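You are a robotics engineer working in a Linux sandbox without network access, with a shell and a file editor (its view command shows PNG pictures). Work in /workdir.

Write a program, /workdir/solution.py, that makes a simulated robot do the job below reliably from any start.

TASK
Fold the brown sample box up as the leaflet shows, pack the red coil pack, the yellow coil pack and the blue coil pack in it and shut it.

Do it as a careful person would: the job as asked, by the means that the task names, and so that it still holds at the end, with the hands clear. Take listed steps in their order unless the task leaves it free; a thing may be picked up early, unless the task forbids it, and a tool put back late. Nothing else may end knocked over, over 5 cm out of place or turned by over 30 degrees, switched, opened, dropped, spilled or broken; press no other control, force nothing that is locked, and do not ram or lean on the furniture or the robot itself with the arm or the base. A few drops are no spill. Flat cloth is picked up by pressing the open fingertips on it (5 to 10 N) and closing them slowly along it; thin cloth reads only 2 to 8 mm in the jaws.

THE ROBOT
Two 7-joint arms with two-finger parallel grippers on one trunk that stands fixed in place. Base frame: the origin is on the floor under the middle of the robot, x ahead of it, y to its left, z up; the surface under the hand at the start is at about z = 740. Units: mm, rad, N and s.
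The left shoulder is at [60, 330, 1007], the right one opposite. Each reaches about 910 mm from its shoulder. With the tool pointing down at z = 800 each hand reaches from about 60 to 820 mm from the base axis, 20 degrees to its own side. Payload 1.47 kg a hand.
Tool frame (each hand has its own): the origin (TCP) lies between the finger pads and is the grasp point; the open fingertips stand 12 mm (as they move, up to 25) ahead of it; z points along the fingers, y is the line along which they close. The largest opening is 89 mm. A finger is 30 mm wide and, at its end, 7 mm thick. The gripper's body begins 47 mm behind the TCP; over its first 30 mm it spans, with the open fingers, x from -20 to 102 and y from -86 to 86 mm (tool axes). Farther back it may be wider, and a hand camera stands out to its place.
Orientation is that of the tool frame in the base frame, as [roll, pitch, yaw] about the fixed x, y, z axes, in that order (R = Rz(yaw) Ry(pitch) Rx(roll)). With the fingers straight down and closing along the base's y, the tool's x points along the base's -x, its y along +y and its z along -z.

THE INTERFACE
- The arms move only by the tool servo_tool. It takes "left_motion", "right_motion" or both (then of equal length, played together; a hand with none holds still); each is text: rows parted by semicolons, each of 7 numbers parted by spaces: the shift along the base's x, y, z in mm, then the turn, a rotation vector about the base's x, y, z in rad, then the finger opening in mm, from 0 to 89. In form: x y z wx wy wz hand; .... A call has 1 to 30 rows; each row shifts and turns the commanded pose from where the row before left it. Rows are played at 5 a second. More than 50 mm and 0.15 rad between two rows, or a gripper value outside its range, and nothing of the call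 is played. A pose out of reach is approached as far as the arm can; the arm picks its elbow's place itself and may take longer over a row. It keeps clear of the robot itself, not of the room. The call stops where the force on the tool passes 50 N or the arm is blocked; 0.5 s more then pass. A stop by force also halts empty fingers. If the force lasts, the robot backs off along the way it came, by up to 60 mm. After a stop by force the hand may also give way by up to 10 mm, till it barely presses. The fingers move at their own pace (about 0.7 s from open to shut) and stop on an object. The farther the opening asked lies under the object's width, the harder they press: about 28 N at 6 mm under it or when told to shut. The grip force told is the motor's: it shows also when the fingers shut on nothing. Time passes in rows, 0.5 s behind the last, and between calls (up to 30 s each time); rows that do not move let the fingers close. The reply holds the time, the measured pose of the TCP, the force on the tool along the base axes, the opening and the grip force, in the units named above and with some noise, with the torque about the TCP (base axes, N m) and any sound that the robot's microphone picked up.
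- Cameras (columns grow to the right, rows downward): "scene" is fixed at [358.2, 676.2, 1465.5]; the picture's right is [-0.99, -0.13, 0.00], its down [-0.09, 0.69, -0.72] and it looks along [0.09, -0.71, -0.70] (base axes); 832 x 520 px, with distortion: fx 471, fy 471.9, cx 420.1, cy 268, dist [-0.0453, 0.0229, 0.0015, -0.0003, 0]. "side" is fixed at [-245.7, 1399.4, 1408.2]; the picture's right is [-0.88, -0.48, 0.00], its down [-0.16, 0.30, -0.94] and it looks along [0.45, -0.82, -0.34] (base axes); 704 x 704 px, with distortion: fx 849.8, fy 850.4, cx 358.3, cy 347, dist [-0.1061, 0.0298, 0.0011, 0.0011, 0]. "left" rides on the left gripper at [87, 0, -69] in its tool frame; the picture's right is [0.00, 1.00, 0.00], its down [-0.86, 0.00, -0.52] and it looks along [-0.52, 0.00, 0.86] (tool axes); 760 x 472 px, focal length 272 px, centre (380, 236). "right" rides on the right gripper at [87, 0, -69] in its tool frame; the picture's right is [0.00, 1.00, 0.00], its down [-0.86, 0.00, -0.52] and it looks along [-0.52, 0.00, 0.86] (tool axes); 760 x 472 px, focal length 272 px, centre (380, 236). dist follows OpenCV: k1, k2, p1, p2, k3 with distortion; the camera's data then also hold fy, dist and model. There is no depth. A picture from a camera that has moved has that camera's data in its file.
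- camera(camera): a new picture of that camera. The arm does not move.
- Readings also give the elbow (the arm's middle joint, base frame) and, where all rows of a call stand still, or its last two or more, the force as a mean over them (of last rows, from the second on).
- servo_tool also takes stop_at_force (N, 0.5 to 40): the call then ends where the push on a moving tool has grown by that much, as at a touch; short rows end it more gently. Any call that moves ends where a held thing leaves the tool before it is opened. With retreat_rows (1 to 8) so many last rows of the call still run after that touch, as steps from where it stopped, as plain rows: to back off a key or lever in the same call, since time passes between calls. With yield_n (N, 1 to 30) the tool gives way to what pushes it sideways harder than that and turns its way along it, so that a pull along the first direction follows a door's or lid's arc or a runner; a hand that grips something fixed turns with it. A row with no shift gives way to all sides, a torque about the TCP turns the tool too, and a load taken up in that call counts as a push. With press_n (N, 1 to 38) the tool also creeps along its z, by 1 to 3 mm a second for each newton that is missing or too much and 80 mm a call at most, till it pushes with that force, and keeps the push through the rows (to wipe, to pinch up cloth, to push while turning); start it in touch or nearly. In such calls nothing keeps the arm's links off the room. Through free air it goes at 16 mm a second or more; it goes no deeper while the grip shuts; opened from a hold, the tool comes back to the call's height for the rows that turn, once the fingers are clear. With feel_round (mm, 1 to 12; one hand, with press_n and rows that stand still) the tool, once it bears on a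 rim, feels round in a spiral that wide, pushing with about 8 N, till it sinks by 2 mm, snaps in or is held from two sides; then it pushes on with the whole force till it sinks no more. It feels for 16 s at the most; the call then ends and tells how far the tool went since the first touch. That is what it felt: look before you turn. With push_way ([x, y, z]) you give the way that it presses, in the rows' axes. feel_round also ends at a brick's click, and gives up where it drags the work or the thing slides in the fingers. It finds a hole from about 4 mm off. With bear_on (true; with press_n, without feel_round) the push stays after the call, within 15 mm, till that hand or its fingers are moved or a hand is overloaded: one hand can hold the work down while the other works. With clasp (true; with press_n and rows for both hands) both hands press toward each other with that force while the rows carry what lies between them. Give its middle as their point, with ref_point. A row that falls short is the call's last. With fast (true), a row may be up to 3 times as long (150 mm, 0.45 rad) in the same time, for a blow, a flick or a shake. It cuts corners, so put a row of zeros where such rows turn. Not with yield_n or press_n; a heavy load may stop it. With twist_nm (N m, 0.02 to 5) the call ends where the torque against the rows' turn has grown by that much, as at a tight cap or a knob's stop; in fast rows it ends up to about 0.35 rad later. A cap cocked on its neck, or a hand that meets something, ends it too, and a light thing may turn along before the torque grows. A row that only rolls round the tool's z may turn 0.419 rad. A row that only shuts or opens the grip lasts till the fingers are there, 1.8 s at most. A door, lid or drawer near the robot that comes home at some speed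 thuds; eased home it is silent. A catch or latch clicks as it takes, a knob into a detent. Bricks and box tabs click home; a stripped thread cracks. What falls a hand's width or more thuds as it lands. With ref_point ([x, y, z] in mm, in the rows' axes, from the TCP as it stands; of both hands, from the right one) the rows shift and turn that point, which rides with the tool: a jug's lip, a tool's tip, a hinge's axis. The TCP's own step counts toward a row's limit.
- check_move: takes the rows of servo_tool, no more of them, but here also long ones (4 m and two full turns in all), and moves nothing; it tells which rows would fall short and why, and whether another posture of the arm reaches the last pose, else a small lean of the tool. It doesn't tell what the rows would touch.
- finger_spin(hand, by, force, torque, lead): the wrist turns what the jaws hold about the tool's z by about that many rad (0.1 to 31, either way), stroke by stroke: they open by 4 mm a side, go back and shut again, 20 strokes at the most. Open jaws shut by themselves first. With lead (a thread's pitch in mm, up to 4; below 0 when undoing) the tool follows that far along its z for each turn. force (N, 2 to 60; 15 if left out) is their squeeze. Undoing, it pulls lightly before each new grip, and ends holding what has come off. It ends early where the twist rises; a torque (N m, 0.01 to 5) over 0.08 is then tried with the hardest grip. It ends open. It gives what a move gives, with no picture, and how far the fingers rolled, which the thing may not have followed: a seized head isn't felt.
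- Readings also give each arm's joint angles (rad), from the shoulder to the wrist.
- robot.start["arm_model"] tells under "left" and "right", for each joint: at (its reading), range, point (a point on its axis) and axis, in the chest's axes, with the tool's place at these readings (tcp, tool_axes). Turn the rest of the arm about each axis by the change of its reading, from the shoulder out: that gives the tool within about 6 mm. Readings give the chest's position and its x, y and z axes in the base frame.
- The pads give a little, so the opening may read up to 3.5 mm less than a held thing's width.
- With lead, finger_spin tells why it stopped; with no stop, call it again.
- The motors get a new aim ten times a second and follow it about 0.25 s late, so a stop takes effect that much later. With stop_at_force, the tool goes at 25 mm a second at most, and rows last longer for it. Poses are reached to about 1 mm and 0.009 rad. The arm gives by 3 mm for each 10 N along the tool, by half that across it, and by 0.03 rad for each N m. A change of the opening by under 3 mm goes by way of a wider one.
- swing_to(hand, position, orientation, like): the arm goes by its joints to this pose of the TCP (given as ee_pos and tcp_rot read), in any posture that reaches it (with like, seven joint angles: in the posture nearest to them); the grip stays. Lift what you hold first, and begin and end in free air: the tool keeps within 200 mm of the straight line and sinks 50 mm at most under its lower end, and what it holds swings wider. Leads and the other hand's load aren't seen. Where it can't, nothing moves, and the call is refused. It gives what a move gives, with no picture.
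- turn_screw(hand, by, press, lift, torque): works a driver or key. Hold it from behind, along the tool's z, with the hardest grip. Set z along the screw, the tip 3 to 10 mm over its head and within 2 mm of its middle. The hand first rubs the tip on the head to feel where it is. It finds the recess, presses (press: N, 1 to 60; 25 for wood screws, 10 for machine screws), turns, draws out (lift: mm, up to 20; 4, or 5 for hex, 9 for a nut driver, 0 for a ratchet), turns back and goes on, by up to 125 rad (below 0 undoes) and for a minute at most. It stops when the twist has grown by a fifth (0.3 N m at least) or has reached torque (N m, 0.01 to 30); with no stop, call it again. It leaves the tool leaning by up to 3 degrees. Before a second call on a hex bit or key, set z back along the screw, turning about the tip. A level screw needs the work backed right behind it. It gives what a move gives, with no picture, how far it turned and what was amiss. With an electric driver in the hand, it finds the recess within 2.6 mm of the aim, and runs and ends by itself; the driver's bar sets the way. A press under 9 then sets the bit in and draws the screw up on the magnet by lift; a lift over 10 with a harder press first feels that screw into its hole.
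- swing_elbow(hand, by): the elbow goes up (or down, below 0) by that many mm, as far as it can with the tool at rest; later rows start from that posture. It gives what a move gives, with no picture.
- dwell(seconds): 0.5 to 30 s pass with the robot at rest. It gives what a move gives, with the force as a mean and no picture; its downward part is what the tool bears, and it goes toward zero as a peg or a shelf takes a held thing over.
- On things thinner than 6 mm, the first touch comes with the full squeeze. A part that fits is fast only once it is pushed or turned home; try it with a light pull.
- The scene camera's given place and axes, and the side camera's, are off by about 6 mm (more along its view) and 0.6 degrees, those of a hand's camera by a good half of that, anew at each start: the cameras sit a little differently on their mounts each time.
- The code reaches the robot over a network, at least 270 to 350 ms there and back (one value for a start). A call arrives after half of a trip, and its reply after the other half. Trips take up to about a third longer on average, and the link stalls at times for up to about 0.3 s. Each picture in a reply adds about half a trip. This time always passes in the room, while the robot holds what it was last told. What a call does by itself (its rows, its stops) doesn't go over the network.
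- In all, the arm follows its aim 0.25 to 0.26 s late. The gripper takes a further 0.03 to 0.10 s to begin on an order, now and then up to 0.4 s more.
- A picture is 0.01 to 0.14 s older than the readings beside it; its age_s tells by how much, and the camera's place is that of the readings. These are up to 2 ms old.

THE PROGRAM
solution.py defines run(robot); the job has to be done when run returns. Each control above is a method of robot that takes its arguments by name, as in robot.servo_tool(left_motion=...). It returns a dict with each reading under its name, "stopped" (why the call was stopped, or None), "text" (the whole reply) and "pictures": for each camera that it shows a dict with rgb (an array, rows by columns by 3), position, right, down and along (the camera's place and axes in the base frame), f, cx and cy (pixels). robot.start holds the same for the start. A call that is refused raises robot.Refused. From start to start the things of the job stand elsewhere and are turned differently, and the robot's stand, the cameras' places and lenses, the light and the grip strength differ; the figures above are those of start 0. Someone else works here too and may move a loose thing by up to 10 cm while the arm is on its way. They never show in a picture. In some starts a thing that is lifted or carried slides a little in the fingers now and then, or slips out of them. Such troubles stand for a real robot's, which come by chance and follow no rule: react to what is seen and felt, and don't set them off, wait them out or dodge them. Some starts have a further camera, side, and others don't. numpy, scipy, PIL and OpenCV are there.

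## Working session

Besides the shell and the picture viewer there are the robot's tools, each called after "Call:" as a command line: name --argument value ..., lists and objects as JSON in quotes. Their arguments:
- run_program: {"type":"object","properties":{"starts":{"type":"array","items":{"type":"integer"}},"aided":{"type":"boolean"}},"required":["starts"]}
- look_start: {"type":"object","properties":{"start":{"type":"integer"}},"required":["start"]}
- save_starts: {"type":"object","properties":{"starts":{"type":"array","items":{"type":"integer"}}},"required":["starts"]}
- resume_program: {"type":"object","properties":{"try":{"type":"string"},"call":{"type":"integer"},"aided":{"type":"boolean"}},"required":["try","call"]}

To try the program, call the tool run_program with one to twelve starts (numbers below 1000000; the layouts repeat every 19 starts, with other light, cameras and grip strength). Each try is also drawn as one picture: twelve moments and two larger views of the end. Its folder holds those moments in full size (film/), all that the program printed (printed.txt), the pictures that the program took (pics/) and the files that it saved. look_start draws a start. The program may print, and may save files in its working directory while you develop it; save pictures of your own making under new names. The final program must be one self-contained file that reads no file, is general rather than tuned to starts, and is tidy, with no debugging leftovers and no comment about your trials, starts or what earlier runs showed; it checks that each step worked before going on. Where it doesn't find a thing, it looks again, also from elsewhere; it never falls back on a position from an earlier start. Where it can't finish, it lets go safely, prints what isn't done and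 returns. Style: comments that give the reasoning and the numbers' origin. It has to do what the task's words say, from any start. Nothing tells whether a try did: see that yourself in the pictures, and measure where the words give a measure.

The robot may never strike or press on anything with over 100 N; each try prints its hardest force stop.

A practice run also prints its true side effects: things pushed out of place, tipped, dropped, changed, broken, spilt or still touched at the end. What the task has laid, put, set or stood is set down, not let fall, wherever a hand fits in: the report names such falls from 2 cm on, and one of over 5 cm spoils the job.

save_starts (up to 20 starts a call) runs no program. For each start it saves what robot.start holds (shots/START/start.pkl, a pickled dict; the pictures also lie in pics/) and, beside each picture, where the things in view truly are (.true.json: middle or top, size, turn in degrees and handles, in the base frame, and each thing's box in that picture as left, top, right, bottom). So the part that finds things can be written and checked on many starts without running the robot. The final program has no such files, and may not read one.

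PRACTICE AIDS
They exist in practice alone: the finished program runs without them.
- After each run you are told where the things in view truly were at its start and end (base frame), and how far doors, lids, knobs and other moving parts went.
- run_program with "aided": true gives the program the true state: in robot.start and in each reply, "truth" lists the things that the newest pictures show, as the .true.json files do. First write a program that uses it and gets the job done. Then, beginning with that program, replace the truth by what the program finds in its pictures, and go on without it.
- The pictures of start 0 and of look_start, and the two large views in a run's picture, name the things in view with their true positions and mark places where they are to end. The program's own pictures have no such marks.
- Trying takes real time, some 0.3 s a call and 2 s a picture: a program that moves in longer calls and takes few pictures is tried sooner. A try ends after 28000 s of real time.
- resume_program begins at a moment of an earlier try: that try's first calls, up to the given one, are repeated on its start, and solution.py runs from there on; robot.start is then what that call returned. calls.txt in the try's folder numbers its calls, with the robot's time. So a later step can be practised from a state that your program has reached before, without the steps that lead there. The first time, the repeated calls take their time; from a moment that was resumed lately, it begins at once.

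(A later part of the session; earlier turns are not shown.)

```bash
cd /workdir; sed -n 1,380p src/50_job.py
```

```text
# ---------------------------------------------------------------------------------------------
# The job. Points and attitudes are in the box's frame, and points are those of the fingertips.

BACK_CREASE = np.array([0, BACK_V, CARD / 2])
WALL_V = -88.0                                # middle of the rolled front wall, which is 10 thick
WALL_TOP = 51.0
DOWN = (0, 0, 0)
PARK = {'left': (0, 400, 280), 'right': (0, -360, 280)}
# Where a hand's camera sees the part that it works on against the table: tips and attitude.
SEE_SIDES = (0, -90, 115), (-90, 0, 0)
SEE_FRONT = (0, -130, 150), DOWN
SEE_BACK = (0, 110, 150), (90, 0, 0)
SEE_WINGS = (0, 300, 130), (90, 0, 0)
SEE_FLAP = (40, 310, 150), DOWN
# Packs lie side by side along v. This pitch leaves room for a finger between them, and for the
# wings between them and the sides.
PACK_PLACES = {'red': 47.0, 'yellow': 0.0, 'blue': -47.0}
PACK_V = 5.0


def finger_toward(yaw, out):
    """Which finger, +1 or -1 along the tool's y, is on this side of the hand."""
    return 1 if tool_axes((yaw, 0, 0))[:, 1] @ out > 0 else -1


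def on_panel(crease, out, radius, angle):
    """A point on the outer face of a panel that stands at this angle."""
    return (crease + out * (radius * cos(angle) + CARD / 2 * sin(angle))
            + Z * (radius * sin(angle) + CARD / 2 * (1 - cos(angle))))


def on_inner_wall(angle, radius):
    """A point on the outer face of the inner wall, rolled by this angle from upright over the
    standing front wall. The crease on the front wall gives first, the other one after it."""
    def way(a):
        return np.array([0, sin(a), cos(a)])

    top = min(max(angle - 13, 0.6 * angle), 88)
    return (0, -90.4, 49.7) + 7 * way(top) + radius * way(angle) + CARD / 2 * way(angle - 90)


def on_lid(back_wall, lid, radius, off):
    """A point `off` outside the lid's middle plane, at these angles of the two creases."""
    def way(a):
        return np.array([0, cos(a), sin(a)])

    return (BACK_CREASE + (LID_V - BACK_V) * way(back_wall) + radius * way(back_wall + lid)
            + off * way(back_wall + lid - 90))


class Job:
    def __init__(self, robot):
        self.robot, self.arms, self.box = robot, Arms(robot), first_guess()
        self.holding = None                   # the hand that presses the box down, and where
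        self.carrying = False
        self.table = self.room = self.room_for_card = None

    # ----- the box's frame

    @property
    def place(self):
        return np.array([self.box[key] for key in PLACE])

    def way(self, direction):
        return turn(Z, self.box['yaw']) @ np.asarray(direction, float)

    def local(self, point):
        return turn(Z, -self.box['yaw']) @ (point - placed((0, 0, 0), self.place))

    def pose(self, tip, attitude, opening, finger=0, place=None):
        """The pose that puts the tips' middle, or the pad's end of one finger, on this point."""
        place = self.place if place is None else place
        attitude = np.r_[attitude[0] + place[2], turn(Z, place[2])[:2, :2] @ attitude[1:]]
        ahead = tool_axes(attitude) @ (0, finger * opening / 2, tips_ahead(opening))
        return np.r_[placed(tip, place) - ahead, attitude, opening]

    def tip(self, hand, finger=0):
        opening = np.clip(self.arms.opening(hand), 0, OPEN)
        ahead = self.arms.axes(hand) @ (0, finger * opening / 2, tips_ahead(opening))
        return self.local(self.arms.tcp(hand) + ahead)

    def risen(self, hand, height):
        """The hand's pose with the tips at this height at least."""
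        return self.arms.shifted(hand, Z * max(0, height - self.tip(hand)[2]))

    # ----- looking

    def view(self, camera):
        return View(camera, self.robot.camera(camera=camera)['pictures'][camera])

    def look(self, cameras, creases=()):
        """Measure where the box is and these creases' angles; more cameras help if need be."""
        views = []
        for batch in (cameras, [camera for camera in CAMERA_SPREAD if camera not in cameras]):
            views += [self.view(camera) for camera in batch]
            guesses = [self.box]
            if not self.holding or batch is not cameras:
                guesses.append(search(self.box, views, self.box['yaw'] + np.arange(-48, 49, 4), 150))
            fits = [self.settle(guess, views, creases) for guess in guesses]
            counts = [agreement(box, views) for box in fits]
            best = int(np.argmax([confirmed - contradicted for confirmed, contradicted in counts]))
            if counts[best][0] > max(50, 2 * counts[best][1]):
                self.box = fits[best]
                return views
        raise Failed('the box is not to be seen in the shape that it should have')

    @staticmethod
    def settle(box, views, creases):
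        spreads = {'x': 10, 'y': 10, 'yaw': 3}
        box = fit(box, views, spreads, (12, 6))
        for name in creases:
            box = scan(box, views, name, np.arange(-30 if 'ear' in name else 0, 121, 5.0))
        return fit(box, views, {**spreads, **dict.fromkeys(creases, 8)}, (10, 5, 2.5))

    def inspect(self, hand, viewpoint, *creases):
        pose = self.pose(*viewpoint, self.arms.aim[hand][6])
        self.arms.move(settle=2, **{hand: [self.risen(hand, viewpoint[0][2] - 25), pose]})
        self.arms.sync(hand)
        self.look([hand], creases)

    def approach(self, ways, cameras, creases=()):
        """Go to poses near the box and look from there; go anew if it has been moved meanwhile."""
        for _ in range(4):
            before = placed(WORK_AREA, self.place)
            self.arms.move(settle=2, **ways())
            self.look(cameras, creases)
            if np.abs(placed(WORK_AREA, self.place) - before).max() < 12:
                return
        raise Failed('the box does not stay in its place')

    def survey(self):
        """Find the blank, the cameras' errors and the free part of the table.

        Turning a hand turns its camera's error with it, while the blank stays; so pictures
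        at three yaws tell the two apart."""
        all_yaws = np.arange(-180, 180, 4.0)
        views = [View(camera, picture) for camera, picture in self.robot.start['pictures'].items()
                 if camera in CAMERA_SPREAD]
        self.box = search(first_guess(), views, all_yaws, 400)
        middle = (400, np.clip(self.box['y'], 0, 250), 0)     # x = 400 is short of the leaflet
        views = []
        for yaw, height in ((-90, 260), (0, 160), (90, 220)):
            self.arms.move(settle=3, **{
                hand: self.pose((0, v, height), (yaw, 0, 0), OPEN, place=middle)
                for hand, v in (('left', 230), ('right', -130))})
            views += [self.view(hand) for hand in HANDS]
        views.append(self.view('scene'))
        box = search(first_guess(), views[2:4] + views[-1:], all_yaws, 400)
        box = fit(box, views, {'x': 20, 'y': 20, 'yaw': 5, **CAMERA_SPREAD}, (16, 8, 4, 2.5, 2.5))
        counts = np.array([agreement(box, [view]) for view in views])
        if counts[:, 0].sum() < 600 or (counts[:, 1] > 0.7 * counts[:, 0] + 20).any():
            raise Failed('the pictures do not agree on where the blank lies')
        self.box = box
        green = np.any([is_table(view.table_map(box)) for view in views], 0).astype(np.uint8)
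        blank = cv2.dilate(painted(box_corners(box)), np.ones((5, 5), np.uint8))
        solid_green = cv2.morphologyEx(green, cv2.MORPH_OPEN, np.ones((7, 7), np.uint8))
        self.table = painted([MAP_POINTS[solid_green > 0]])
        free = cv2.morphologyEx(green | blank, cv2.MORPH_CLOSE, np.ones((3, 3), np.uint8))
        self.room = room_map(free & self.table)
        # The card may hang over the table's edge, where a finger would find no ground.
        self.room_for_card = room_map(free | cv2.dilate(1 - self.table, np.ones((7, 7), np.uint8)))

    # ----- holding

    def hold(self, hand, v, attitude, cameras, lead_in=()):
        """Press the flat card down with shut fingers, leaning away from the other hand. Friction
        under 32 N stands the 14 N with which the other hand pushes at an edge."""
        if self.holding == (hand, v):
            return
        self.unhold()
        for point in lead_in:
            self.arms.move(**{hand: self.pose(point, attitude, 0)})
        self.approach(lambda: {hand: self.pose((0, v, 80), attitude, 0)}, cameras)
        self.arms.move(settle=1, **{hand: self.pose((0, v, 45), attitude, 0)})
        touched = self.arms.move(step=4, stop_at_force=4, **{hand: self.pose((0, v, -3), attitude, 0)})
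        if not touched or self.tip(hand)[2] > 16:
            raise Failed('the holding hand does not find the flat card')
        press = dict(press_n=32, push_way=[0, 0, -1], bear_on=True)
        self.arms.move(settle=4, **{hand: self.arms.shifted(hand)}, **press)
        # The leaning hand pushes sideways too; giving way by its own compliance takes that out.
        relief = 0.3 * self.arms.force(hand) * (1, 1, 0)
        self.arms.move(step=2, settle=2, **{hand: self.arms.shifted(hand, relief)}, **press)
        self.holding = hand, v

    def unhold(self):
        if self.holding:
            hand, self.holding = self.holding[0], None
            self.arms.move(step=12, settle=1, **{hand: self.arms.shifted(hand, 30 * Z)})
            self.arms.sync(hand)
            self.arms.move(**{hand: self.risen(hand, 80)})

    def hold_floor(self, v):
        if self.holding != ('left', v):
            self.arms.move(right=[self.risen('right', 110), self.pose(*SEE_SIDES, OPEN)])
            self.hold('left', v, (90, 0, 28), ['right', 'left'])

    def on_wall(self, tilt, opening, height=20):
        """Astride the front wall, with the tray tipped about the back crease."""
        tip = BACK_CREASE + turn(X, -tilt) @ ((0, WALL_V, height) - BACK_CREASE)
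        return self.pose(tip, (0, 0, tilt), opening)

    def pinch_wall(self, hand, creases=()):
        self.approach(lambda: {hand: self.on_wall(self.box['floor'], 40, 130)}, HANDS, creases)
        tilt = self.box['floor']
        self.arms.place(**{hand: self.on_wall(tilt, 40, WALL_TOP + 10)})
        if self.arms.move(step=5, stop_at_force=6, **{hand: self.on_wall(tilt, 40)}):
            raise Failed('the fingers come down on the front wall')
        self.arms.move(settle=3, **{hand: self.on_wall(tilt, 0)})
        if not 6 < self.arms.opening(hand) < 15:
            raise Failed('the front wall is not between the fingers')

    def release_wall(self, hand, tilt=0):
        self.arms.move(settle=3, **{hand: self.on_wall(tilt, 40)})
        self.arms.move(step=25, **{hand: self.on_wall(tilt, 40, 110)})

    def park(self, hand):
        self.arms.move(**{hand: [self.risen(hand, 200), self.pose(PARK[hand], DOWN, 40)]})

    def let_go(self):
        """Set down what is carried, let go of the box and take both hands away from it."""
        if self.carrying:
            self.carrying = False
            self.arms.move(step=5, stop_at_force=5,
                           right=self.arms.shifted('right', -Z * (self.tip('right')[2] - 12)))
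        for hand in HANDS:
            opening = self.arms.opening(hand)
            if opening > self.arms.aim[hand][6] + 3:
                self.arms.grip(hand, min(opening + 12, OPEN))
            if not self.holding or self.holding[0] != hand:
                back = self.arms.shifted(hand, -60 * self.arms.axes(hand)[:, 2])
                self.arms.move(step=15, settle=2, **{hand: back})
                self.arms.sync(hand)
        self.unhold()
        for hand in HANDS:
            self.park(hand)

    # ----- bringing the blank to where both hands reach all of it

    def drag_blank(self):
        """Clasp the blank's two ends between the shut fingers of both hands and slide it."""
        for _ in range(3):
            if is_workable(self.place, self.room):
                return
            goal = work_place(self.room)
            if np.abs((goal - self.place) * (1, 1, 3)).max() < 6:
                return

            def beside(hand, gap, height, place=None):
                u, v = spots[hand]
                # A finger is 31 mm wide, and bears on the edge with its narrow side.
                return self.pose((u, v + np.sign(v) * (15.5 + gap), height),
                                 (90 * np.sign(v), 0, 0), 0, place=place)

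            def hover():
                spots.update({hand: clasp_spot(hand, self.place, self.room) for hand in HANDS})
                return {hand: beside(hand, 6, 70) for hand in HANDS}

            spots = {}
            self.approach(hover, HANDS)
            self.arms.place(**{hand: beside(hand, 6, 35) for hand in HANDS})
            if self.arms.move(step=5, stop_at_force=6, **{h: beside(h, 6, 0.5) for h in HANDS}):
                if max(self.tip(hand)[2] for hand in HANDS) > 2:
                    raise Failed('a finger comes down on something beside the blank')
            gap = 0.0
            for _ in range(6):
                self.arms.move(step=3, settle=3, **{h: beside(h, gap, 0.2) for h in HANDS})
                squeeze = (self.arms.force('left') - self.arms.force('right')) @ self.way(Y) / 2
                if squeeze > 4.5:
                    break
                gap -= 0.7
            else:
                raise Failed('the blank is not between the fingers')
            path = drag_path(self.place, goal, spots.values(), self.room, self.room_for_card)
            self.arms.move(step=12, settle=2, **{
                hand: [beside(hand, gap, 0.2, place) for place in path] for hand in HANDS})
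            self.box.update(zip(PLACE, goal))
            self.arms.move(step=5, **{hand: beside(hand, 6, 2) for hand in HANDS})
            self.arms.move(settle=2, **{hand: beside(hand, 6, 150) for hand in HANDS})
            self.look(HANDS)

    # ----- folding

    def pluck(self, hand, crease, out, length, yaw, press):
        """Lift a flat panel's edge by friction: the pad stands on the table, presses on the edge
        toward the crease and rises. From 43 degrees the panel springs back to about 16."""
        finger, attitude = finger_toward(yaw, out), (yaw, *(3 * out[:2]))
        inward = [float(c) for c in self.way(-out)]

        def beside(gap, height):
            return self.pose(crease + out * (length + gap) + Z * height, attitude, OPEN, finger)

        def arc(angle):
            return self.way(length * (out * (cos(angle) - 1) + Z * sin(angle)))

        self.arms.move(**{hand: beside(5, 90)})
        self.arms.place(**{hand: beside(5, 12)})
        self.arms.move(step=3, settle=2, **{hand: beside(5, -0.6)})
        if self.tip(hand, finger)[2] < 1.6:
            self.arms.move(settle=3, press_n=5, push_way=inward, **{hand: beside(1, -0.6)})
            tip = self.tip(hand, finger)
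            if tip[2] < 1.8 and abs((tip - crease) @ out - length) < 4:
                first = np.degrees(10 / length)
                self.arms.move(step=1.7, press_n=press, push_way=inward,
                               **{hand: self.arms.shifted(hand, arc(first))})
                if -self.arms.force(hand) @ inward > press / 2:
                    first = np.degrees(self.tip(hand, finger)[2] / length)
                    angles = np.linspace(first, 45, 12 if length < 60 else 20)[1:]
                    self.arms.move(press_n=press, push_way=inward, **{
                        hand: [self.arms.shifted(hand, arc(a) - arc(first)) for a in angles]})
        self.arms.move(step=15, settle=2, **{hand: beside(14, max(12, self.tip(hand, finger)[2]))})
        self.arms.sync(hand)

    def raise_edge(self, hand, name, crease, out, length, yaw, viewpoint, press=14, enough=12):
        """Pluck at a panel until it stays up far enough for a pad to get behind it."""
        for _ in range(5):
            if self.box[name] >= enough:
                return
            self.pluck(hand, crease, out, length, yaw, press)
            self.inspect(hand, viewpoint, name)
        if self.box[name] < enough:
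            raise Failed('the %s does not come up from the table' % name)

    def overbend(self, hand, crease, out, length, yaw, upto, seconds, opening=OPEN, lean=0):
        """Push a raised panel over to `upto` and keep it there. A crease then springs back to
        about 0.63 of what it was bent beyond 11 degrees. Ends with the pad outside the panel."""
        finger, radius = finger_toward(yaw, out), length - 10.5

        def pad(point, lean, opening):
            return self.pose(point, (yaw, *(lean * out[:2])), opening, finger)

        self.arms.move(**{hand: pad(crease + out * (length + 10) + Z * 90, 3, OPEN)})
        self.arms.place(**{hand: pad(crease + out * (length + 10) + Z * 3, 3, OPEN)})
        # The panel's edge rides on the pad, 10 mm above its end, until the panel is upright.
        up = [pad(crease + out * (length * cos(a) + CARD / 2) + Z * max(3, length * sin(a) - 10.5),
                  3 * (a < 35), np.interp(a, (30, 90), (OPEN, opening)))
              for a in (16, 30, 42, 55, 70, 90)]
        over = [pad(on_panel(crease, out, radius, a), lean * (a - 90) / (upto - 90), opening)
                for a in np.linspace(90, upto, 9)[1:]]
        self.arms.move(step=8, settle=1, **{hand: up + over})
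        self.arms.wait(seconds)
        self.arms.move(step=20, **{hand: over[-2::-2] + [pad(crease + out * 20 + Z * radius, 0, opening)]})

    def fold_sides(self):
        self.hold_floor(25)
        length = SIDE_END - SIDE_U
        for side in ('right', 'left'):
            name, out = side + ' side', SIGN[side] * X
            ears = side + ' front ear', side + ' back ear'
            self.inspect('right', SEE_SIDES, name)
            self.raise_edge('right', name, SIDE_U * out - 35 * Y, out, length, -90, SEE_SIDES)
            for _ in range(3):
                if 76 <= self.box[name] <= 91:
                    break
                # The ears stop the side at 150 degrees, where they meet the flat walls.
                crease = SIDE_U * out - 68 * Y
                self.overbend('right', crease, out, length, -90, 165, 7)
                # A side that leans inward jams its ear; the other finger stands it up again.
                self.arms.move(step=20, right=[
                    self.pose(crease + out * u + Z * z, (-90, 0, 0), 50, -finger_toward(-90, out))
                    for u, z in ((-25, 25), (-25, 25), (-6, 25), (1.5, 25), (1.5, 25), (-15, 25))])
                self.box.update({name: 82.0, **dict.fromkeys(ears, -20.0)})
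                self.inspect('right', SEE_SIDES, name, *ears)
            if not 76 <= self.box[name] <= 91:
                raise Failed('the %s does not stay up' % name)

    def fold_ears(self, hand, end, viewpoint):
        """Sweep each ear in with one finger and pinch it flat on its side, which the other finger
        backs. From there it springs back to a right angle."""
        along, yaw = (-1, -90) if end == 'front' else (1, 90)
        # Places of the sweeping pad, as (u, v, opening), round the crease at (86.5, 88).
        sweep = [(125, 130, 0), (95, 132, 25), (70, 126, 50), (52, 112, 65), (46, 95, 65),
                 (48, 80, 60), (52, 66, 50)]
        pinch = [(52, 64, 37), (63, 62, 26), *[(74, 62, 14.5)] * 4, (63, 62, 26), (52, 66, 37),
                 (48, 85, 41), (48, 112, 41)]
        for side in ('right', 'left'):
            name, s = '%s %s ear' % (side, end), SIGN[side]

            def pad(u, v, opening, z=14):
                return self.pose((s * u, along * v, z), (yaw, 0, 0), opening, finger_toward(yaw, -s * X))
```

```bash
cd /workdir; sed -n 380,730p src/50_job.py
```

```text
            for _ in range(3):
                if self.box[name] > 65:
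                    break
                self.arms.move(**{hand: pad(150, 126, 0, 90)})
                self.arms.place(**{hand: pad(150, 126, 0)})
                for places in (sweep, pinch):
                    self.arms.move(step=8, **{hand: [pad(*place) for place in places]})
                self.box.update({name: 86.0, side + ' side': 88.0})
                self.inspect(hand, viewpoint, side + ' side', name)
            if self.box[name] <= 65:
                raise Failed('the %s does not stay in' % name)

    def fold_front_ears(self):
        self.hold_floor(25)
        self.fold_ears('right', 'front', SEE_SIDES)

    def fold_front_wall(self):
        """Stand the front wall up against the ears and roll the inner wall over them."""
        self.hold_floor(60)
        creases = 'front wall', 'wall top', 'inner wall'
        self.inspect('right', SEE_FRONT, *(creases if self.box['front wall'] > 30 else creases[:1]))
        if self.box['front wall'] < 30:
            crease, length = FRONT_V * Y, FRONT_V - INNER_END
            self.raise_edge('right', 'front wall', crease, -Y, length, 0, SEE_FRONT, press=10, enough=11)

            def pad(v, z):
                return self.pose((0, FRONT_V - v, z), (0, 0, -3), OPEN, finger_toward(0, -Y))

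            self.arms.move(right=pad(length + 10, 90))
            self.arms.place(right=pad(length + 10, 8))
            self.arms.move(step=10, settle=2, right=[pad(length * cos(a) + CARD / 2, length * sin(a) - 16)
                                                     for a in (18, 30, 42, 55, 70, 80, 90)])
            self.arms.wait(5)
            self.arms.move(step=20, right=[pad(45, 84), pad(110, 110)])
            self.box['front wall'] = 47.0
            self.inspect('right', SEE_FRONT, 'front wall')
            if self.box['front wall'] < 30:
                raise Failed('the front wall does not come up')
        if self.box['front wall'] < 80:
            self.crease_wall_top()
            self.turn_inner_wall_down()
        for _ in range(3):
            self.pinch_inner_wall()
            self.box.update(dict.fromkeys(creases, 90.0))
            self.inspect('right', SEE_FRONT, 'front wall')
            if self.box['front wall'] < 80:
                raise Failed('the rolled front wall springs open again')
            # Pushing on the wall's top sends both tabs into their slots, each with a click.
            self.arms.move(right=self.pose((0, -84.6, 90), DOWN, 0), settle=2)
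            self.arms.place(right=self.pose((0, -84.6, 60), DOWN, 0))
            self.arms.move(step=1.5, stop_at_force=35, right=self.arms.shifted('right', -20 * Z))
            self.arms.move(settle=1, right=self.arms.shifted('right', 40 * Z))
            if self.arms.clicks >= 2:
                break
        else:
            print('The front wall stands, but its tabs were not both heard to click home.')
        self.box.update({name: 90.0 for name in (*creases, 'left side', 'right side')})

    def crease_wall_top(self):
        """Push the inner wall over with the outer pad, so that it stays leaning over the tray."""
        def pad(point, opening=50):
            return self.pose(point, DOWN, opening, finger_toward(0, -Y))

        def at(angle):
            # Past the level, the finger's 5.5 mm thick end bears with its outer corner.
            return pad(on_inner_wall(angle, 34) + Z * 5.5 * np.tan(np.radians(max(0, angle - 90))))

        self.arms.move(right=pad((0, -190, 120)))
        self.arms.place(right=pad((0, -190, 55)))
        self.arms.move(step=10, settle=1, right=[pad((0, -160, 60)), pad((0, -125, 80)), at(0)])
        for angles in ((15, 30, 45), (60, 75, 90), (100, 110), (120, 130)):
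            self.arms.move(step=6, settle=1, right=[at(a) for a in angles])
            if self.arms.force('right')[2] > 18:
                break
        self.arms.wait(5)
        self.arms.move(step=15, settle=1, right=[at(a) for a in (105, 80, 50, 20, -10)]
                       + [pad((0, -140, 90)), pad((0, -165, 90), OPEN)])

    def turn_inner_wall_down(self):
        """The outer pad keeps the front wall up while the inner one, as the hand straightens,
        turns the inner wall down into the tray."""
        outer = finger_toward(0, -Y)

        def behind(v, z, opening=OPEN):
            return self.pose((0, v, z), (0, 0, -45), opening, outer)

        self.arms.move(right=behind(-165, 70))
        self.arms.place(right=behind(-140, 26))
        self.arms.move(step=8, settle=1, right=[behind(-115, 34), behind(-92.1, 41)])
        self.arms.move(settle=2, right=[behind(-92.1, 41, opening) for opening in (80, 70, 60, 50)])
        for angle, lean, radius in ((70, -33, 33), (85, -24, 33), (100, -16, 34), (115, -10, 36),
                                    (130, -5, 38), (142, -2, 40), (152, 0, 41)):
            point = on_inner_wall(angle, radius)
            opening = (point[1] - FRONT_V + CARD / 2) / cos(lean)
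            self.arms.move(step=4, settle=1, right=self.pose(point, (0, 0, lean), opening, -outer))

    def pinch_inner_wall(self):
        """Pinch the inner wall against the ears. The hand rises as it shuts, because the tabs
        jam on the floor if they are dragged down."""
        def astride(opening, z):
            return self.pose((0, FRONT_V - CARD / 2 + max(opening, 10.5) / 2, z), DOWN, opening)

        if self.tip('right')[2] > WALL_TOP:
            self.arms.place(right=astride(30, 70))
        for _ in range(3):
            self.arms.move(step=3, settle=1, right=astride(30, 10))
            for opening, z in ((23, 11), (16, 14), (10, 17), (0, 19)):
                self.arms.move(step=1.5, settle=1, right=astride(opening, z))
            if self.arms.opening('right') < 14:
                self.arms.move(step=1, settle=1, right=astride(0, 15))
                self.release_wall('right')
                return
            self.arms.move(settle=2, right=astride(30, 19))
        raise Failed('the inner wall does not go down behind the ears')

    def fold_back_ears(self):
        self.pinch_wall('right')
        self.unhold()
        self.inspect('left', SEE_BACK, 'left back ear', 'right back ear')
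        self.fold_ears('left', 'back', SEE_BACK)
        self.release_wall('right')
        self.park('right')

    def fold_back_wall(self):
        """Make the back crease by tipping the tray, so that the lid stays flat on the table for
        its wings and flap. The lid's weight then leaves the tray standing at about 37 degrees."""
        self.pinch_wall('left', ['floor'])
        start = self.box['floor']
        if start < 5 and self.box['y'] > 160:
            # The right hand is to reach the lid; the rolled front wall has left 100 mm free.
            self.box['y'] = max(150, self.box['y'] - 75)
            self.arms.move(step=10, settle=1, left=self.on_wall(0, 0))
        self.arms.move(step=20, settle=1, left=[self.on_wall(a, 0) for a in np.linspace(start, 92, 20)])
        self.arms.wait(7)
        self.arms.move(settle=1, left=[self.on_wall(a, 0) for a in range(90, 44, -5)])
        self.release_wall('left', 45)
        self.box['floor'] = 37.0
        self.arms.move(settle=2, left=self.pose((0, 300, 240), DOWN, OPEN))
        self.look(HANDS, ['floor'])
        if self.box['floor'] < 20:
            raise Failed('the back crease does not take')

    def fold_wings_and_flap(self):
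        if not self.holding:
            self.arms.move(left=[self.risen('left', 220), self.pose((0, 370, 200), (90, 0, 0), OPEN)])
        self.hold('right', 179, (0, 0, -23), ['left'], [(0, -150, 220), (0, 0, 195), (0, 120, 125)])
        length = WING_END - WING_U
        for side in ('right', 'left'):
            name, out = side + ' wing', SIGN[side] * X
            crease, upto = WING_U * out + 270 * Y, 155
            self.inspect('left', SEE_WINGS, name)
            self.raise_edge('left', name, crease, out, length, 90, SEE_WINGS)
            # A wing that leans out by more than 7 degrees lands on the side instead of inside it.
            for _ in range(4):
                if self.box[name] >= 85:
                    break
                if self.box[name] > 60:
                    upto = min(175, upto + (88 - self.box[name]) / 0.63)
                self.overbend('left', crease, out, length, 90, upto, 6, opening=40)
                self.box[name] = 86.0
                self.inspect('left', SEE_WINGS, name)
            if self.box[name] < 83:
                raise Failed('the %s does not stay up' % name)
        crease, length = FLAP_V * Y, FLAP_END - FLAP_V
        self.inspect('left', SEE_FLAP, 'flap')
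        self.raise_edge('left', 'flap', crease, Y, length, 0, SEE_FLAP)
        # The flap clears the front wall on its way down only if it leans inward by 7 degrees.
        for _ in range(3):
            if self.box['flap'] >= 97:
                break
            self.overbend('left', crease, Y, length, 0, 178, 8, opening=40, lean=15)
            self.box['flap'] = 102.0
            self.inspect('left', SEE_FLAP, 'flap')
        if self.box['flap'] < 95:
            raise Failed('the flap does not stay up')
        self.arms.move(left=self.pose((0, 400, 240), DOWN, 40))
        self.unhold()
        self.arms.move(right=[self.pose(p, (0, 0, -23), 0) for p in ((0, 120, 125), (0, 0, 195))])
        self.park('right')

    def lay_tray_down(self):
        if self.box['floor'] > 5:
            self.arms.move(left=self.pose((0, 150, 280), (0, 0, 30), 40))
            self.pinch_wall('left', ['floor'])
            tilt = self.box['floor']
            self.arms.move(step=20, settle=2, left=[self.on_wall(a, 0) for a in np.linspace(tilt, 0, 12)])
            self.release_wall('left')
            self.box.update({'floor': 0.0, 'back wall': tilt - 2})
        self.arms.move(settle=2, left=[self.risen('left', 240), self.pose((0, 100, 300), DOWN, 40)])
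        self.look(HANDS, ['floor', 'back wall'])
        if self.box['floor'] > 5:
            raise Failed('the tray does not lie flat')
        self.box['floor'] = 0.0
        self.park('left')

    # ----- packing

    def seek_pack(self, colour):
        """Look for a pack from where the hands are, and then from other places over the table."""
        for spot in (None, (450, -250), (400, -50), (450, -400), (380, 150)):
            if spot:
                above = self.pose((0, 0, 280), DOWN, 50, place=(*spot, 0))
                self.arms.move(settle=2, right=[self.risen('right', 200), above])
            packs = [find_pack(self.box, self.view(camera), colour, self.table)
                     for camera in ('right', 'scene')]
            packs = [pack for pack in packs if pack and pack['misfit'] < 16]
            if packs:
                return min(packs, key=lambda pack: pack['misfit'])
        raise Failed('the %s pack is not to be seen' % colour)

    def over_pack(self, pack, height, opening):
        least = bearing('right', pack['middle']) - 165
        place = (*pack['middle'][:2], least + (pack['yaw'] - least) % 180)
        pose = self.pose((0, 0, height), DOWN, pack['width'], place=place)
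        return np.r_[pose[:6], opening]

    def is_packed(self, pack, u):
        middle, yaw = self.local(pack['middle']), (pack['yaw'] - self.box['yaw']) % 180 - 90
        return (abs(middle[0] - u) < 8 and abs(middle[1] - PACK_V) < 20 and abs(yaw) < 8
                and pack['misfit'] < 3)

    def pick(self, colour, pack):
        """Take a pack by the top 9 mm of its long sides: only the fingers' ends are thin enough
        to go between two packs. Returns how high the tips are above its underside."""
        for _ in range(5):
            self.arms.move(settle=2, right=[self.risen('right', 100), self.over_pack(pack, 120, 70)])
            seen = find_pack(self.box, self.view('right'), colour, self.table)
            still = seen and np.linalg.norm(seen['middle'] - pack['middle']) < 12 and seen['misfit'] < 3
            pack = seen or self.seek_pack(colour)
            if still:
                break
        else:
            raise Failed('the %s pack does not lie flat and still' % colour)
        opening = pack['width'] + 12
        high = PACK_WIDTH + PACK_HEIGHT - pack['width'] - 9
        self.arms.place(right=self.over_pack(pack, pack['base'] + high + 22, opening))
        low = self.over_pack(pack, pack['base'] + high, opening)
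        if self.arms.move(step=4, stop_at_force=5, right=low):
            raise Failed('the fingers come down on the %s pack' % colour)
        self.arms.grip('right', 0)
        if abs(self.arms.opening('right') - pack['width']) > 5:
            raise Failed('the %s pack is not between the fingers' % colour)
        self.carrying = True
        return pack['width'], high

    def put_in(self, u, width, high):
        """Carry the held pack to its place and set it down. Tells whether it stayed in the hand."""
        def over(height):
            return np.r_[self.pose((u, PACK_V, height + high), (-90, 0, 0), width)[:6], 0]

        def carry(poses, **options):
            self.arms.move(carry=True, right=poses, **options)
            self.carrying = self.arms.opening('right') > width - 6
            return self.carrying

        clear = WALL_TOP + 20
        if not carry([self.risen('right', clear + high), over(clear)], step=25, settle=1):
            return False
        self.look(HANDS)
        if not carry([over(clear), over(WALL_TOP + 5)], step=20, settle=1):
            return False
        if not carry(over(CARD), step=4, stop_at_force=5):
            return False
        if self.tip('right')[2] > CARD + high + 15:
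            carry(over(clear), step=20)
            raise Failed('the pack does not go down into the box')
        self.carrying = False
        self.arms.grip('right', width + 7)
        self.arms.move(step=20, right=self.risen('right', 70))
        return True

    def pack(self, colour):
        pack = self.seek_pack(colour)
        for _ in range(5):
            if self.put_in(PACK_PLACES[colour], *self.pick(colour, pack)):
                self.arms.move(settle=2, right=self.pose((0, 10, 150), (-90, 0, 0), OPEN))
                pack = find_pack(self.box, self.look(['right'])[0], colour, self.table)
                if pack and self.is_packed(pack, PACK_PLACES[colour]):
                    return
            self.arms.move(settle=2, right=self.arms.shifted('right', opening=OPEN))
            self.arms.move(settle=2, right=self.risen('right', 220))
            pack = self.seek_pack(colour)
        raise Failed('the %s pack does not get to its place' % colour)

    # ----- shutting

    def shut_lid(self):
        """The right hand holds the tray while the left one's shut fingers swing the lid up from
        behind; the right one leaves before the lid comes down on it."""
        def behind(back_wall, lid, radius, lean):
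            # The two shut fingers are 12 mm thick, and their corner touches first.
            off = CARD / 2 + 6 * max(0, cos(back_wall + lid - 90 - lean))
            return self.pose(on_lid(back_wall, lid, radius, off), (0, 0, lean), 0)

        self.pinch_wall('right', ['back wall'])
        start = self.box['back wall']
        self.arms.move(left=[self.pose((0, 380, 260), (0, 0, 30), 0),
                             behind(start - 20, 0, 185, 45), behind(start - 10, 0, 158, 45)])
        self.arms.move(step=20, left=[behind(a, 5, 158, 45) for a in np.linspace(start - 5, 88, 8)])
        self.arms.move(step=15, settle=1, left=[behind(91, a, 158 - a / 5, 45) for a in (5, 15, 25, 30)])
        self.arms.grip('right', 40)
        self.arms.move(step=15, right=[self.on_wall(0, 40, 62), self.pose((0, -250, 120), DOWN, 40)])
        self.box.update({'back wall': 90.0, 'lid': 30.0})
        for angles in ((40, 50, 60), (68, 74, 78, 82, 86, 89)):
            if self.arms.move(step=5, stop_at_force=6, left=[
                    behind(91, a - 1, 158 - a / 5, min(45, 0.9 * (90 - a))) for a in angles]):
                raise Failed('the lid catches on the tray')
        self.arms.move(step=1.5, stop_at_force=15, left=self.arms.shifted('left', -12 * Z))
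        self.arms.wait(10)
        self.arms.move(step=3, left=self.arms.shifted('left', 20 * Z))
        self.box['lid'] = 90.0
        self.arms.move(settle=2, left=[self.risen('left', 150), self.pose((0, 0, 220), DOWN, OPEN)])
        self.arms.wait(5)
        self.look(list(CAMERA_SPREAD), ['lid'])
        if self.box['lid'] < 85:
            raise Failed('the lid does not stay shut')


def run(robot):
    job = Job(robot)
    steps = [('find the blank', job.survey),
             ('slide the blank to where there is room', job.drag_blank),
             ('fold the sides up', job.fold_sides),
             ('fold the front ears in', job.fold_front_ears),
             ('fold the front wall up and roll it over', job.fold_front_wall),
             ('fold the back ears in', job.fold_back_ears),
             ('fold the back wall up', job.fold_back_wall),
             ('fold the wings and the flap', job.fold_wings_and_flap),
             ('lay the tray down', job.lay_tray_down),
             *[('pack the %s coil pack' % colour, lambda colour=colour: job.pack(colour))
               for colour in PACK_PLACES],
             ('shut the box', job.shut_lid)]
    for done, (name, step) in enumerate(steps):
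        for _ in range(4):
            try:
                step()
                break
            except (Failed, robot.Refused) as trouble:
                print('Could not %s: %s.' % (name, trouble))
                try:
                    job.let_go()
                except (Failed, robot.Refused) as trouble:
                    print('Could not take the hands away: %s.' % trouble)
        else:
            print('Not done:', '; '.join(name for name, _ in steps[done:]) + '.')
            return
    print('The box is folded, packed and shut.')
```

```bash
cd /workdir; ls pics; ls runs/025_start10 runs/025_start10/film; grep -n "shut_lid\|FAILED" runs/025_start10/log.txt | head -60
```

```text
a.png
b.png
leaf.png
m.png
m_left.png
m_scene.png
rect.png
tops.png
runs/025_start10:
box_011.pkl
box_014.pkl
box_027.pkl
box_031.pkl
box_037.pkl
box_048.pkl
box_058.pkl
box_060.pkl
box_071.pkl
box_081.pkl
box_088.pkl
box_096.pkl
box_102.pkl
box_108.pkl
box_119.pkl
box_130.pkl
box_139.pkl
box_175.pkl
box_185.pkl
box_193.pkl
box_200.pkl
box_208.pkl
box_216.pkl
box_222.pkl
box_235.pkl
box_241.pkl
box_247.pkl
box_258.pkl
box_267.pkl
box_269.pkl
box_279.pkl
box_288.pkl
box_290.pkl
box_300.pkl
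box_309.pkl
box_318.pkl
box_329.pkl
box_342.pkl
box_348.pkl
box_360.pkl
box_366.pkl
box_377.pkl
box_383.pkl
box_386.pkl
box_406.pkl
box_413.pkl
box_430.pkl
box_433.pkl
box_451.pkl
box_454.pkl
calls.txt
film
film.png
log.txt
pics
printed.txt
room.png
solution.py

runs/025_start10/film:
00_0s.png
01_41s.png
02_87s.png
03_132s.png
04_188s.png
05_265s.png
06_389s.png
07_544s.png
08_708s.png
09_784s.png
10_879s.png
11_1025s.png
173:FAILED the box is not to be seen in the shape that it should have
174:LOOK FAILED 185 fw=89 iw=90 lbe=-35 lfe=90 ls=90 rbe=-7 rfe=90 rs=89 wt=89
375:  392 t833 shut_lid:1296 l(-0.6,278.7,81.7) F(0.2,-1.2,-0.2) o0 | fw=90 iw=93 lfe=90 llw=88 ls=90 lid=-1 lf=103 rfe=90 rlw=85 rs=89 wt=88 
376:  393 t838 shut_lid:1298 l(0.3,89.2,206.1) F(0.3,0.6,0.3) o0 | fw=90 iw=93 lfe=90 llw=88 ls=90 lid=6 lf=103 rfe=90 rlw=85 rs=89 wt=88 
377:  394 t840 shut_lid:1299 l(-0.3,16.0,183.6) F(-0.3,-0.3,0.2) o0 | fw=90 iw=93 lfe=90 llw=88 ls=90 lid=30 lf=103 rfe=90 rlw=85 rs=89 wt=88 
378:  395 t842 shut_lid:1300 r(-0.5,-86.9,19.5) F(-0.9,0.5,0.2) o40 | fw=89 iw=92 lfe=90 llw=88 ls=90 lid=30 lf=103 rfe=90 rlw=85 rs=89 wt=87 
379:  396 t846 shut_lid:1301 r(0.9,-249.7,119.8) F(1.2,-0.0,0.9) o40 | bw=90 fw=89 lbe=90 llw=88 lid=30 lf=103 rbe=90 rlw=85 rs=89 wt=87 
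380:  397 t850 shut_lid:1304 l(-0.8,-35.8,128.1) F(0.1,-0.1,0.3) o0 | fw=89 iw=92 lfe=90 llw=88 ls=90 lid=59 lf=103 rfe=90 rlw=87 rs=89 wt=87 
381:  398 t855 shut_lid:1304 l(-0.4,-52.4,53.7) F(-0.5,-0.1,0.2) o0 | fw=89 iw=92 lfe=90 llw=88 ls=90 lid=88 lf=103 rfe=90 rlw=88 rs=89 wt=87 
382:  399 t857 shut_lid:1307 l(-1.3,-52.2,44.4) F(-1.5,1.8,7.7) o0 | fw=89 iw=92 lfe=90 llw=88 ls=90 lid=92 lf=103 rfe=90 rlw=88 rs=89 wt=87 
383:  400 t868 shut_lid:1308 l(-1.1,-52.4,44.4) F(-2.3,2.7,7.2) o0 r(0.9,-249.3,119.7) F(-0.1,0.5,-0.2) o40 | fw=89 iw=92 lfe=90 llw=88 ls=90 lid=92 lf=103 rfe=90 rlw=88 rs=90 wt=87 
384:  401 t871 shut_lid:1309 l(-0.9,-52.4,61.9) F(-0.0,-0.3,-0.3) o0 | fw=89 iw=92 lfe=90 llw=88 ls=90 lid=89 lf=103 rfe=90 rlw=88 rs=90 wt=87 
385:  402 t873 shut_lid:1311 l(-1.1,-2.5,220.6) F(-0.0,-0.3,-0.8) o89 | fw=89 iw=92 lfe=90 llw=88 ls=90 lid=56 lf=103 rfe=90 rlw=86 wt=87 
386:  403 t879 shut_lid:1312 r(1.0,-249.2,119.6) F(-0.1,-1.4,-0.6) o40 | fw=89 iw=92 lfe=90 llw=88 ls=90 lid=56 lf=103 rfe=90 rlw=86 wt=87 
388:FAILED the lid does not stay shut
399:  418 t910 shut_lid:1296 l(0.6,173.4,191.9) F(-0.4,0.2,0.0) o0 | fw=90 iw=93 lfe=90 llw=88 ls=90 lid=56 lf=103 rfe=90 rlw=86 rs=89 wt=88 
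400:  419 t913 shut_lid:1298 l(0.7,90.5,207.3) F(0.2,0.1,0.0) o0 | fw=90 iw=93 lfe=90 llw=88 ls=90 lid=56 lf=103 rfe=90 rlw=86 rs=89 wt=88 
401:  420 t916 shut_lid:1299 l(2.8,21.9,188.1) F(-0.9,5.2,9.1) o0 | fw=90 iw=93 lfe=90 llw=88 ls=90 lid=63 lf=103 rfe=90 rlw=85 rs=89 wt=88 
402:  421 t918 shut_lid:1300 r(1.1,-92.2,18.1) F(0.2,0.8,-0.3) o40 | fw=89 iw=92 lfe=90 llw=88 ls=90 lid=62 lf=103 rfe=90 rlw=85 rs=89 wt=87 
403:  422 t922 shut_lid:1301 r(-1.0,-250.4,118.8) F(-1.0,-0.5,1.3) o40 | bw=62 fw=89 lbe=99 llw=87 lid=62 lf=103 rbe=102 rlw=85 rs=89 wt=87 
404:  423 t924 shut_lid:1304 l(0.2,10.2,178.2) F(-0.4,0.7,0.3) o0 | bw=62 fw=89 iw=92 lbe=88 llw=87 lid=61 lf=103 rbe=89 rlw=85 wt=87 ! stopped in row 4 (left hand): the force on the tool changed by as much as was asked; the commanded pose now li
405:FAILED the lid catches on the tray
419:  439 t956 shut_lid:1296 l(0.1,186.1,186.2) F(0.4,-0.5,0.1) o0 | fw=90 iw=93 lfe=90 llw=87 ls=90 lid=58 lf=102 rfe=90 rlw=85 rs=89 wt=87 
420:  440 t959 shut_lid:1298 l(0.4,90.7,208.0) F(0.7,0.6,-0.4) o0 | fw=90 iw=93 lfe=90 llw=87 ls=90 lid=57 lf=102 rfe=90 rlw=85 rs=89 wt=87 
421:  441 t962 shut_lid:1299 l(3.5,22.7,188.9) F(-2.0,7.2,8.2) o0 | fw=90 iw=93 lfe=90 llw=87 ls=90 lid=64 lf=102 rfe=90 rlw=85 rs=89 wt=87 
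422:  442 t965 shut_lid:1300 r(0.3,-92.4,20.5) F(-0.5,0.0,0.1) o40 | fw=89 iw=93 lfe=90 llw=87 ls=90 lid=62 lf=102 rfe=90 rlw=85 rs=89 wt=86 
423:  443 t968 shut_lid:1301 r(-1.8,-251.3,120.0) F(-0.3,-0.2,-0.8) o40 | bw=62 fw=89 lbe=100 llw=87 lid=62 lf=102 rbe=102 rlw=85 rs=89 wt=86 
424:  444 t970 shut_lid:1304 l(1.7,12.9,180.7) F(0.4,0.3,1.1) o0 | bw=62 fw=89 iw=93 lbe=95 llw=87 lid=62 lf=102 rbe=96 rlw=85 wt=86 ! stopped in row 4 (left hand): the force on the tool changed by as much as was asked; the commanded pose now li
425:FAILED the lid catches on the tray
439:  460 t1002 shut_lid:1296 l(1.0,187.4,182.6) F(-0.4,0.7,0.5) o0 | fw=90 iw=94 lfe=90 llw=87 ls=90 lid=58 lf=102 rfe=90 rlw=85 rs=89 wt=87 
440:  461 t1005 shut_lid:1298 l(1.3,89.8,206.4) F(-0.3,0.2,0.1) o0 | fw=90 iw=94 lfe=90 llw=87 ls=90 lid=58 lf=102 rfe=90 rlw=85 rs=89 wt=87 
441:  462 t1008 shut_lid:1299 l(3.1,21.9,188.1) F(-0.3,8.2,8.6) o0 | fw=90 iw=94 lfe=90 llw=87 ls=90 lid=63 lf=102 rfe=90 rlw=85 rs=89 wt=87 
442:  463 t1010 shut_lid:1300 r(0.4,-91.0,20.1) F(-0.4,-0.1,0.2) o40 | fw=89 iw=93 lfe=90 llw=87 ls=90 lid=62 lf=102 rfe=90 rlw=85 rs=89 wt=86 
443:  464 t1014 shut_lid:1301 r(0.4,-248.6,120.7) F(-0.3,0.3,0.1) o40 | bw=63 fw=89 lbe=102 llw=87 ls=90 lid=61 lf=102 rbe=104 rlw=85 wt=86 
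444:  465 t1016 shut_lid:1304 l(0.6,11.4,178.0) F(-0.1,0.5,0.6) o0 | bw=62 fw=89 iw=93 lbe=88 llw=86 lid=61 lf=102 rbe=88 rlw=85 wt=86 ! stopped in row 4 (left hand): the force on the tool changed by as much as was asked; the commanded pose now li
445:FAILED the lid catches on the tray
```

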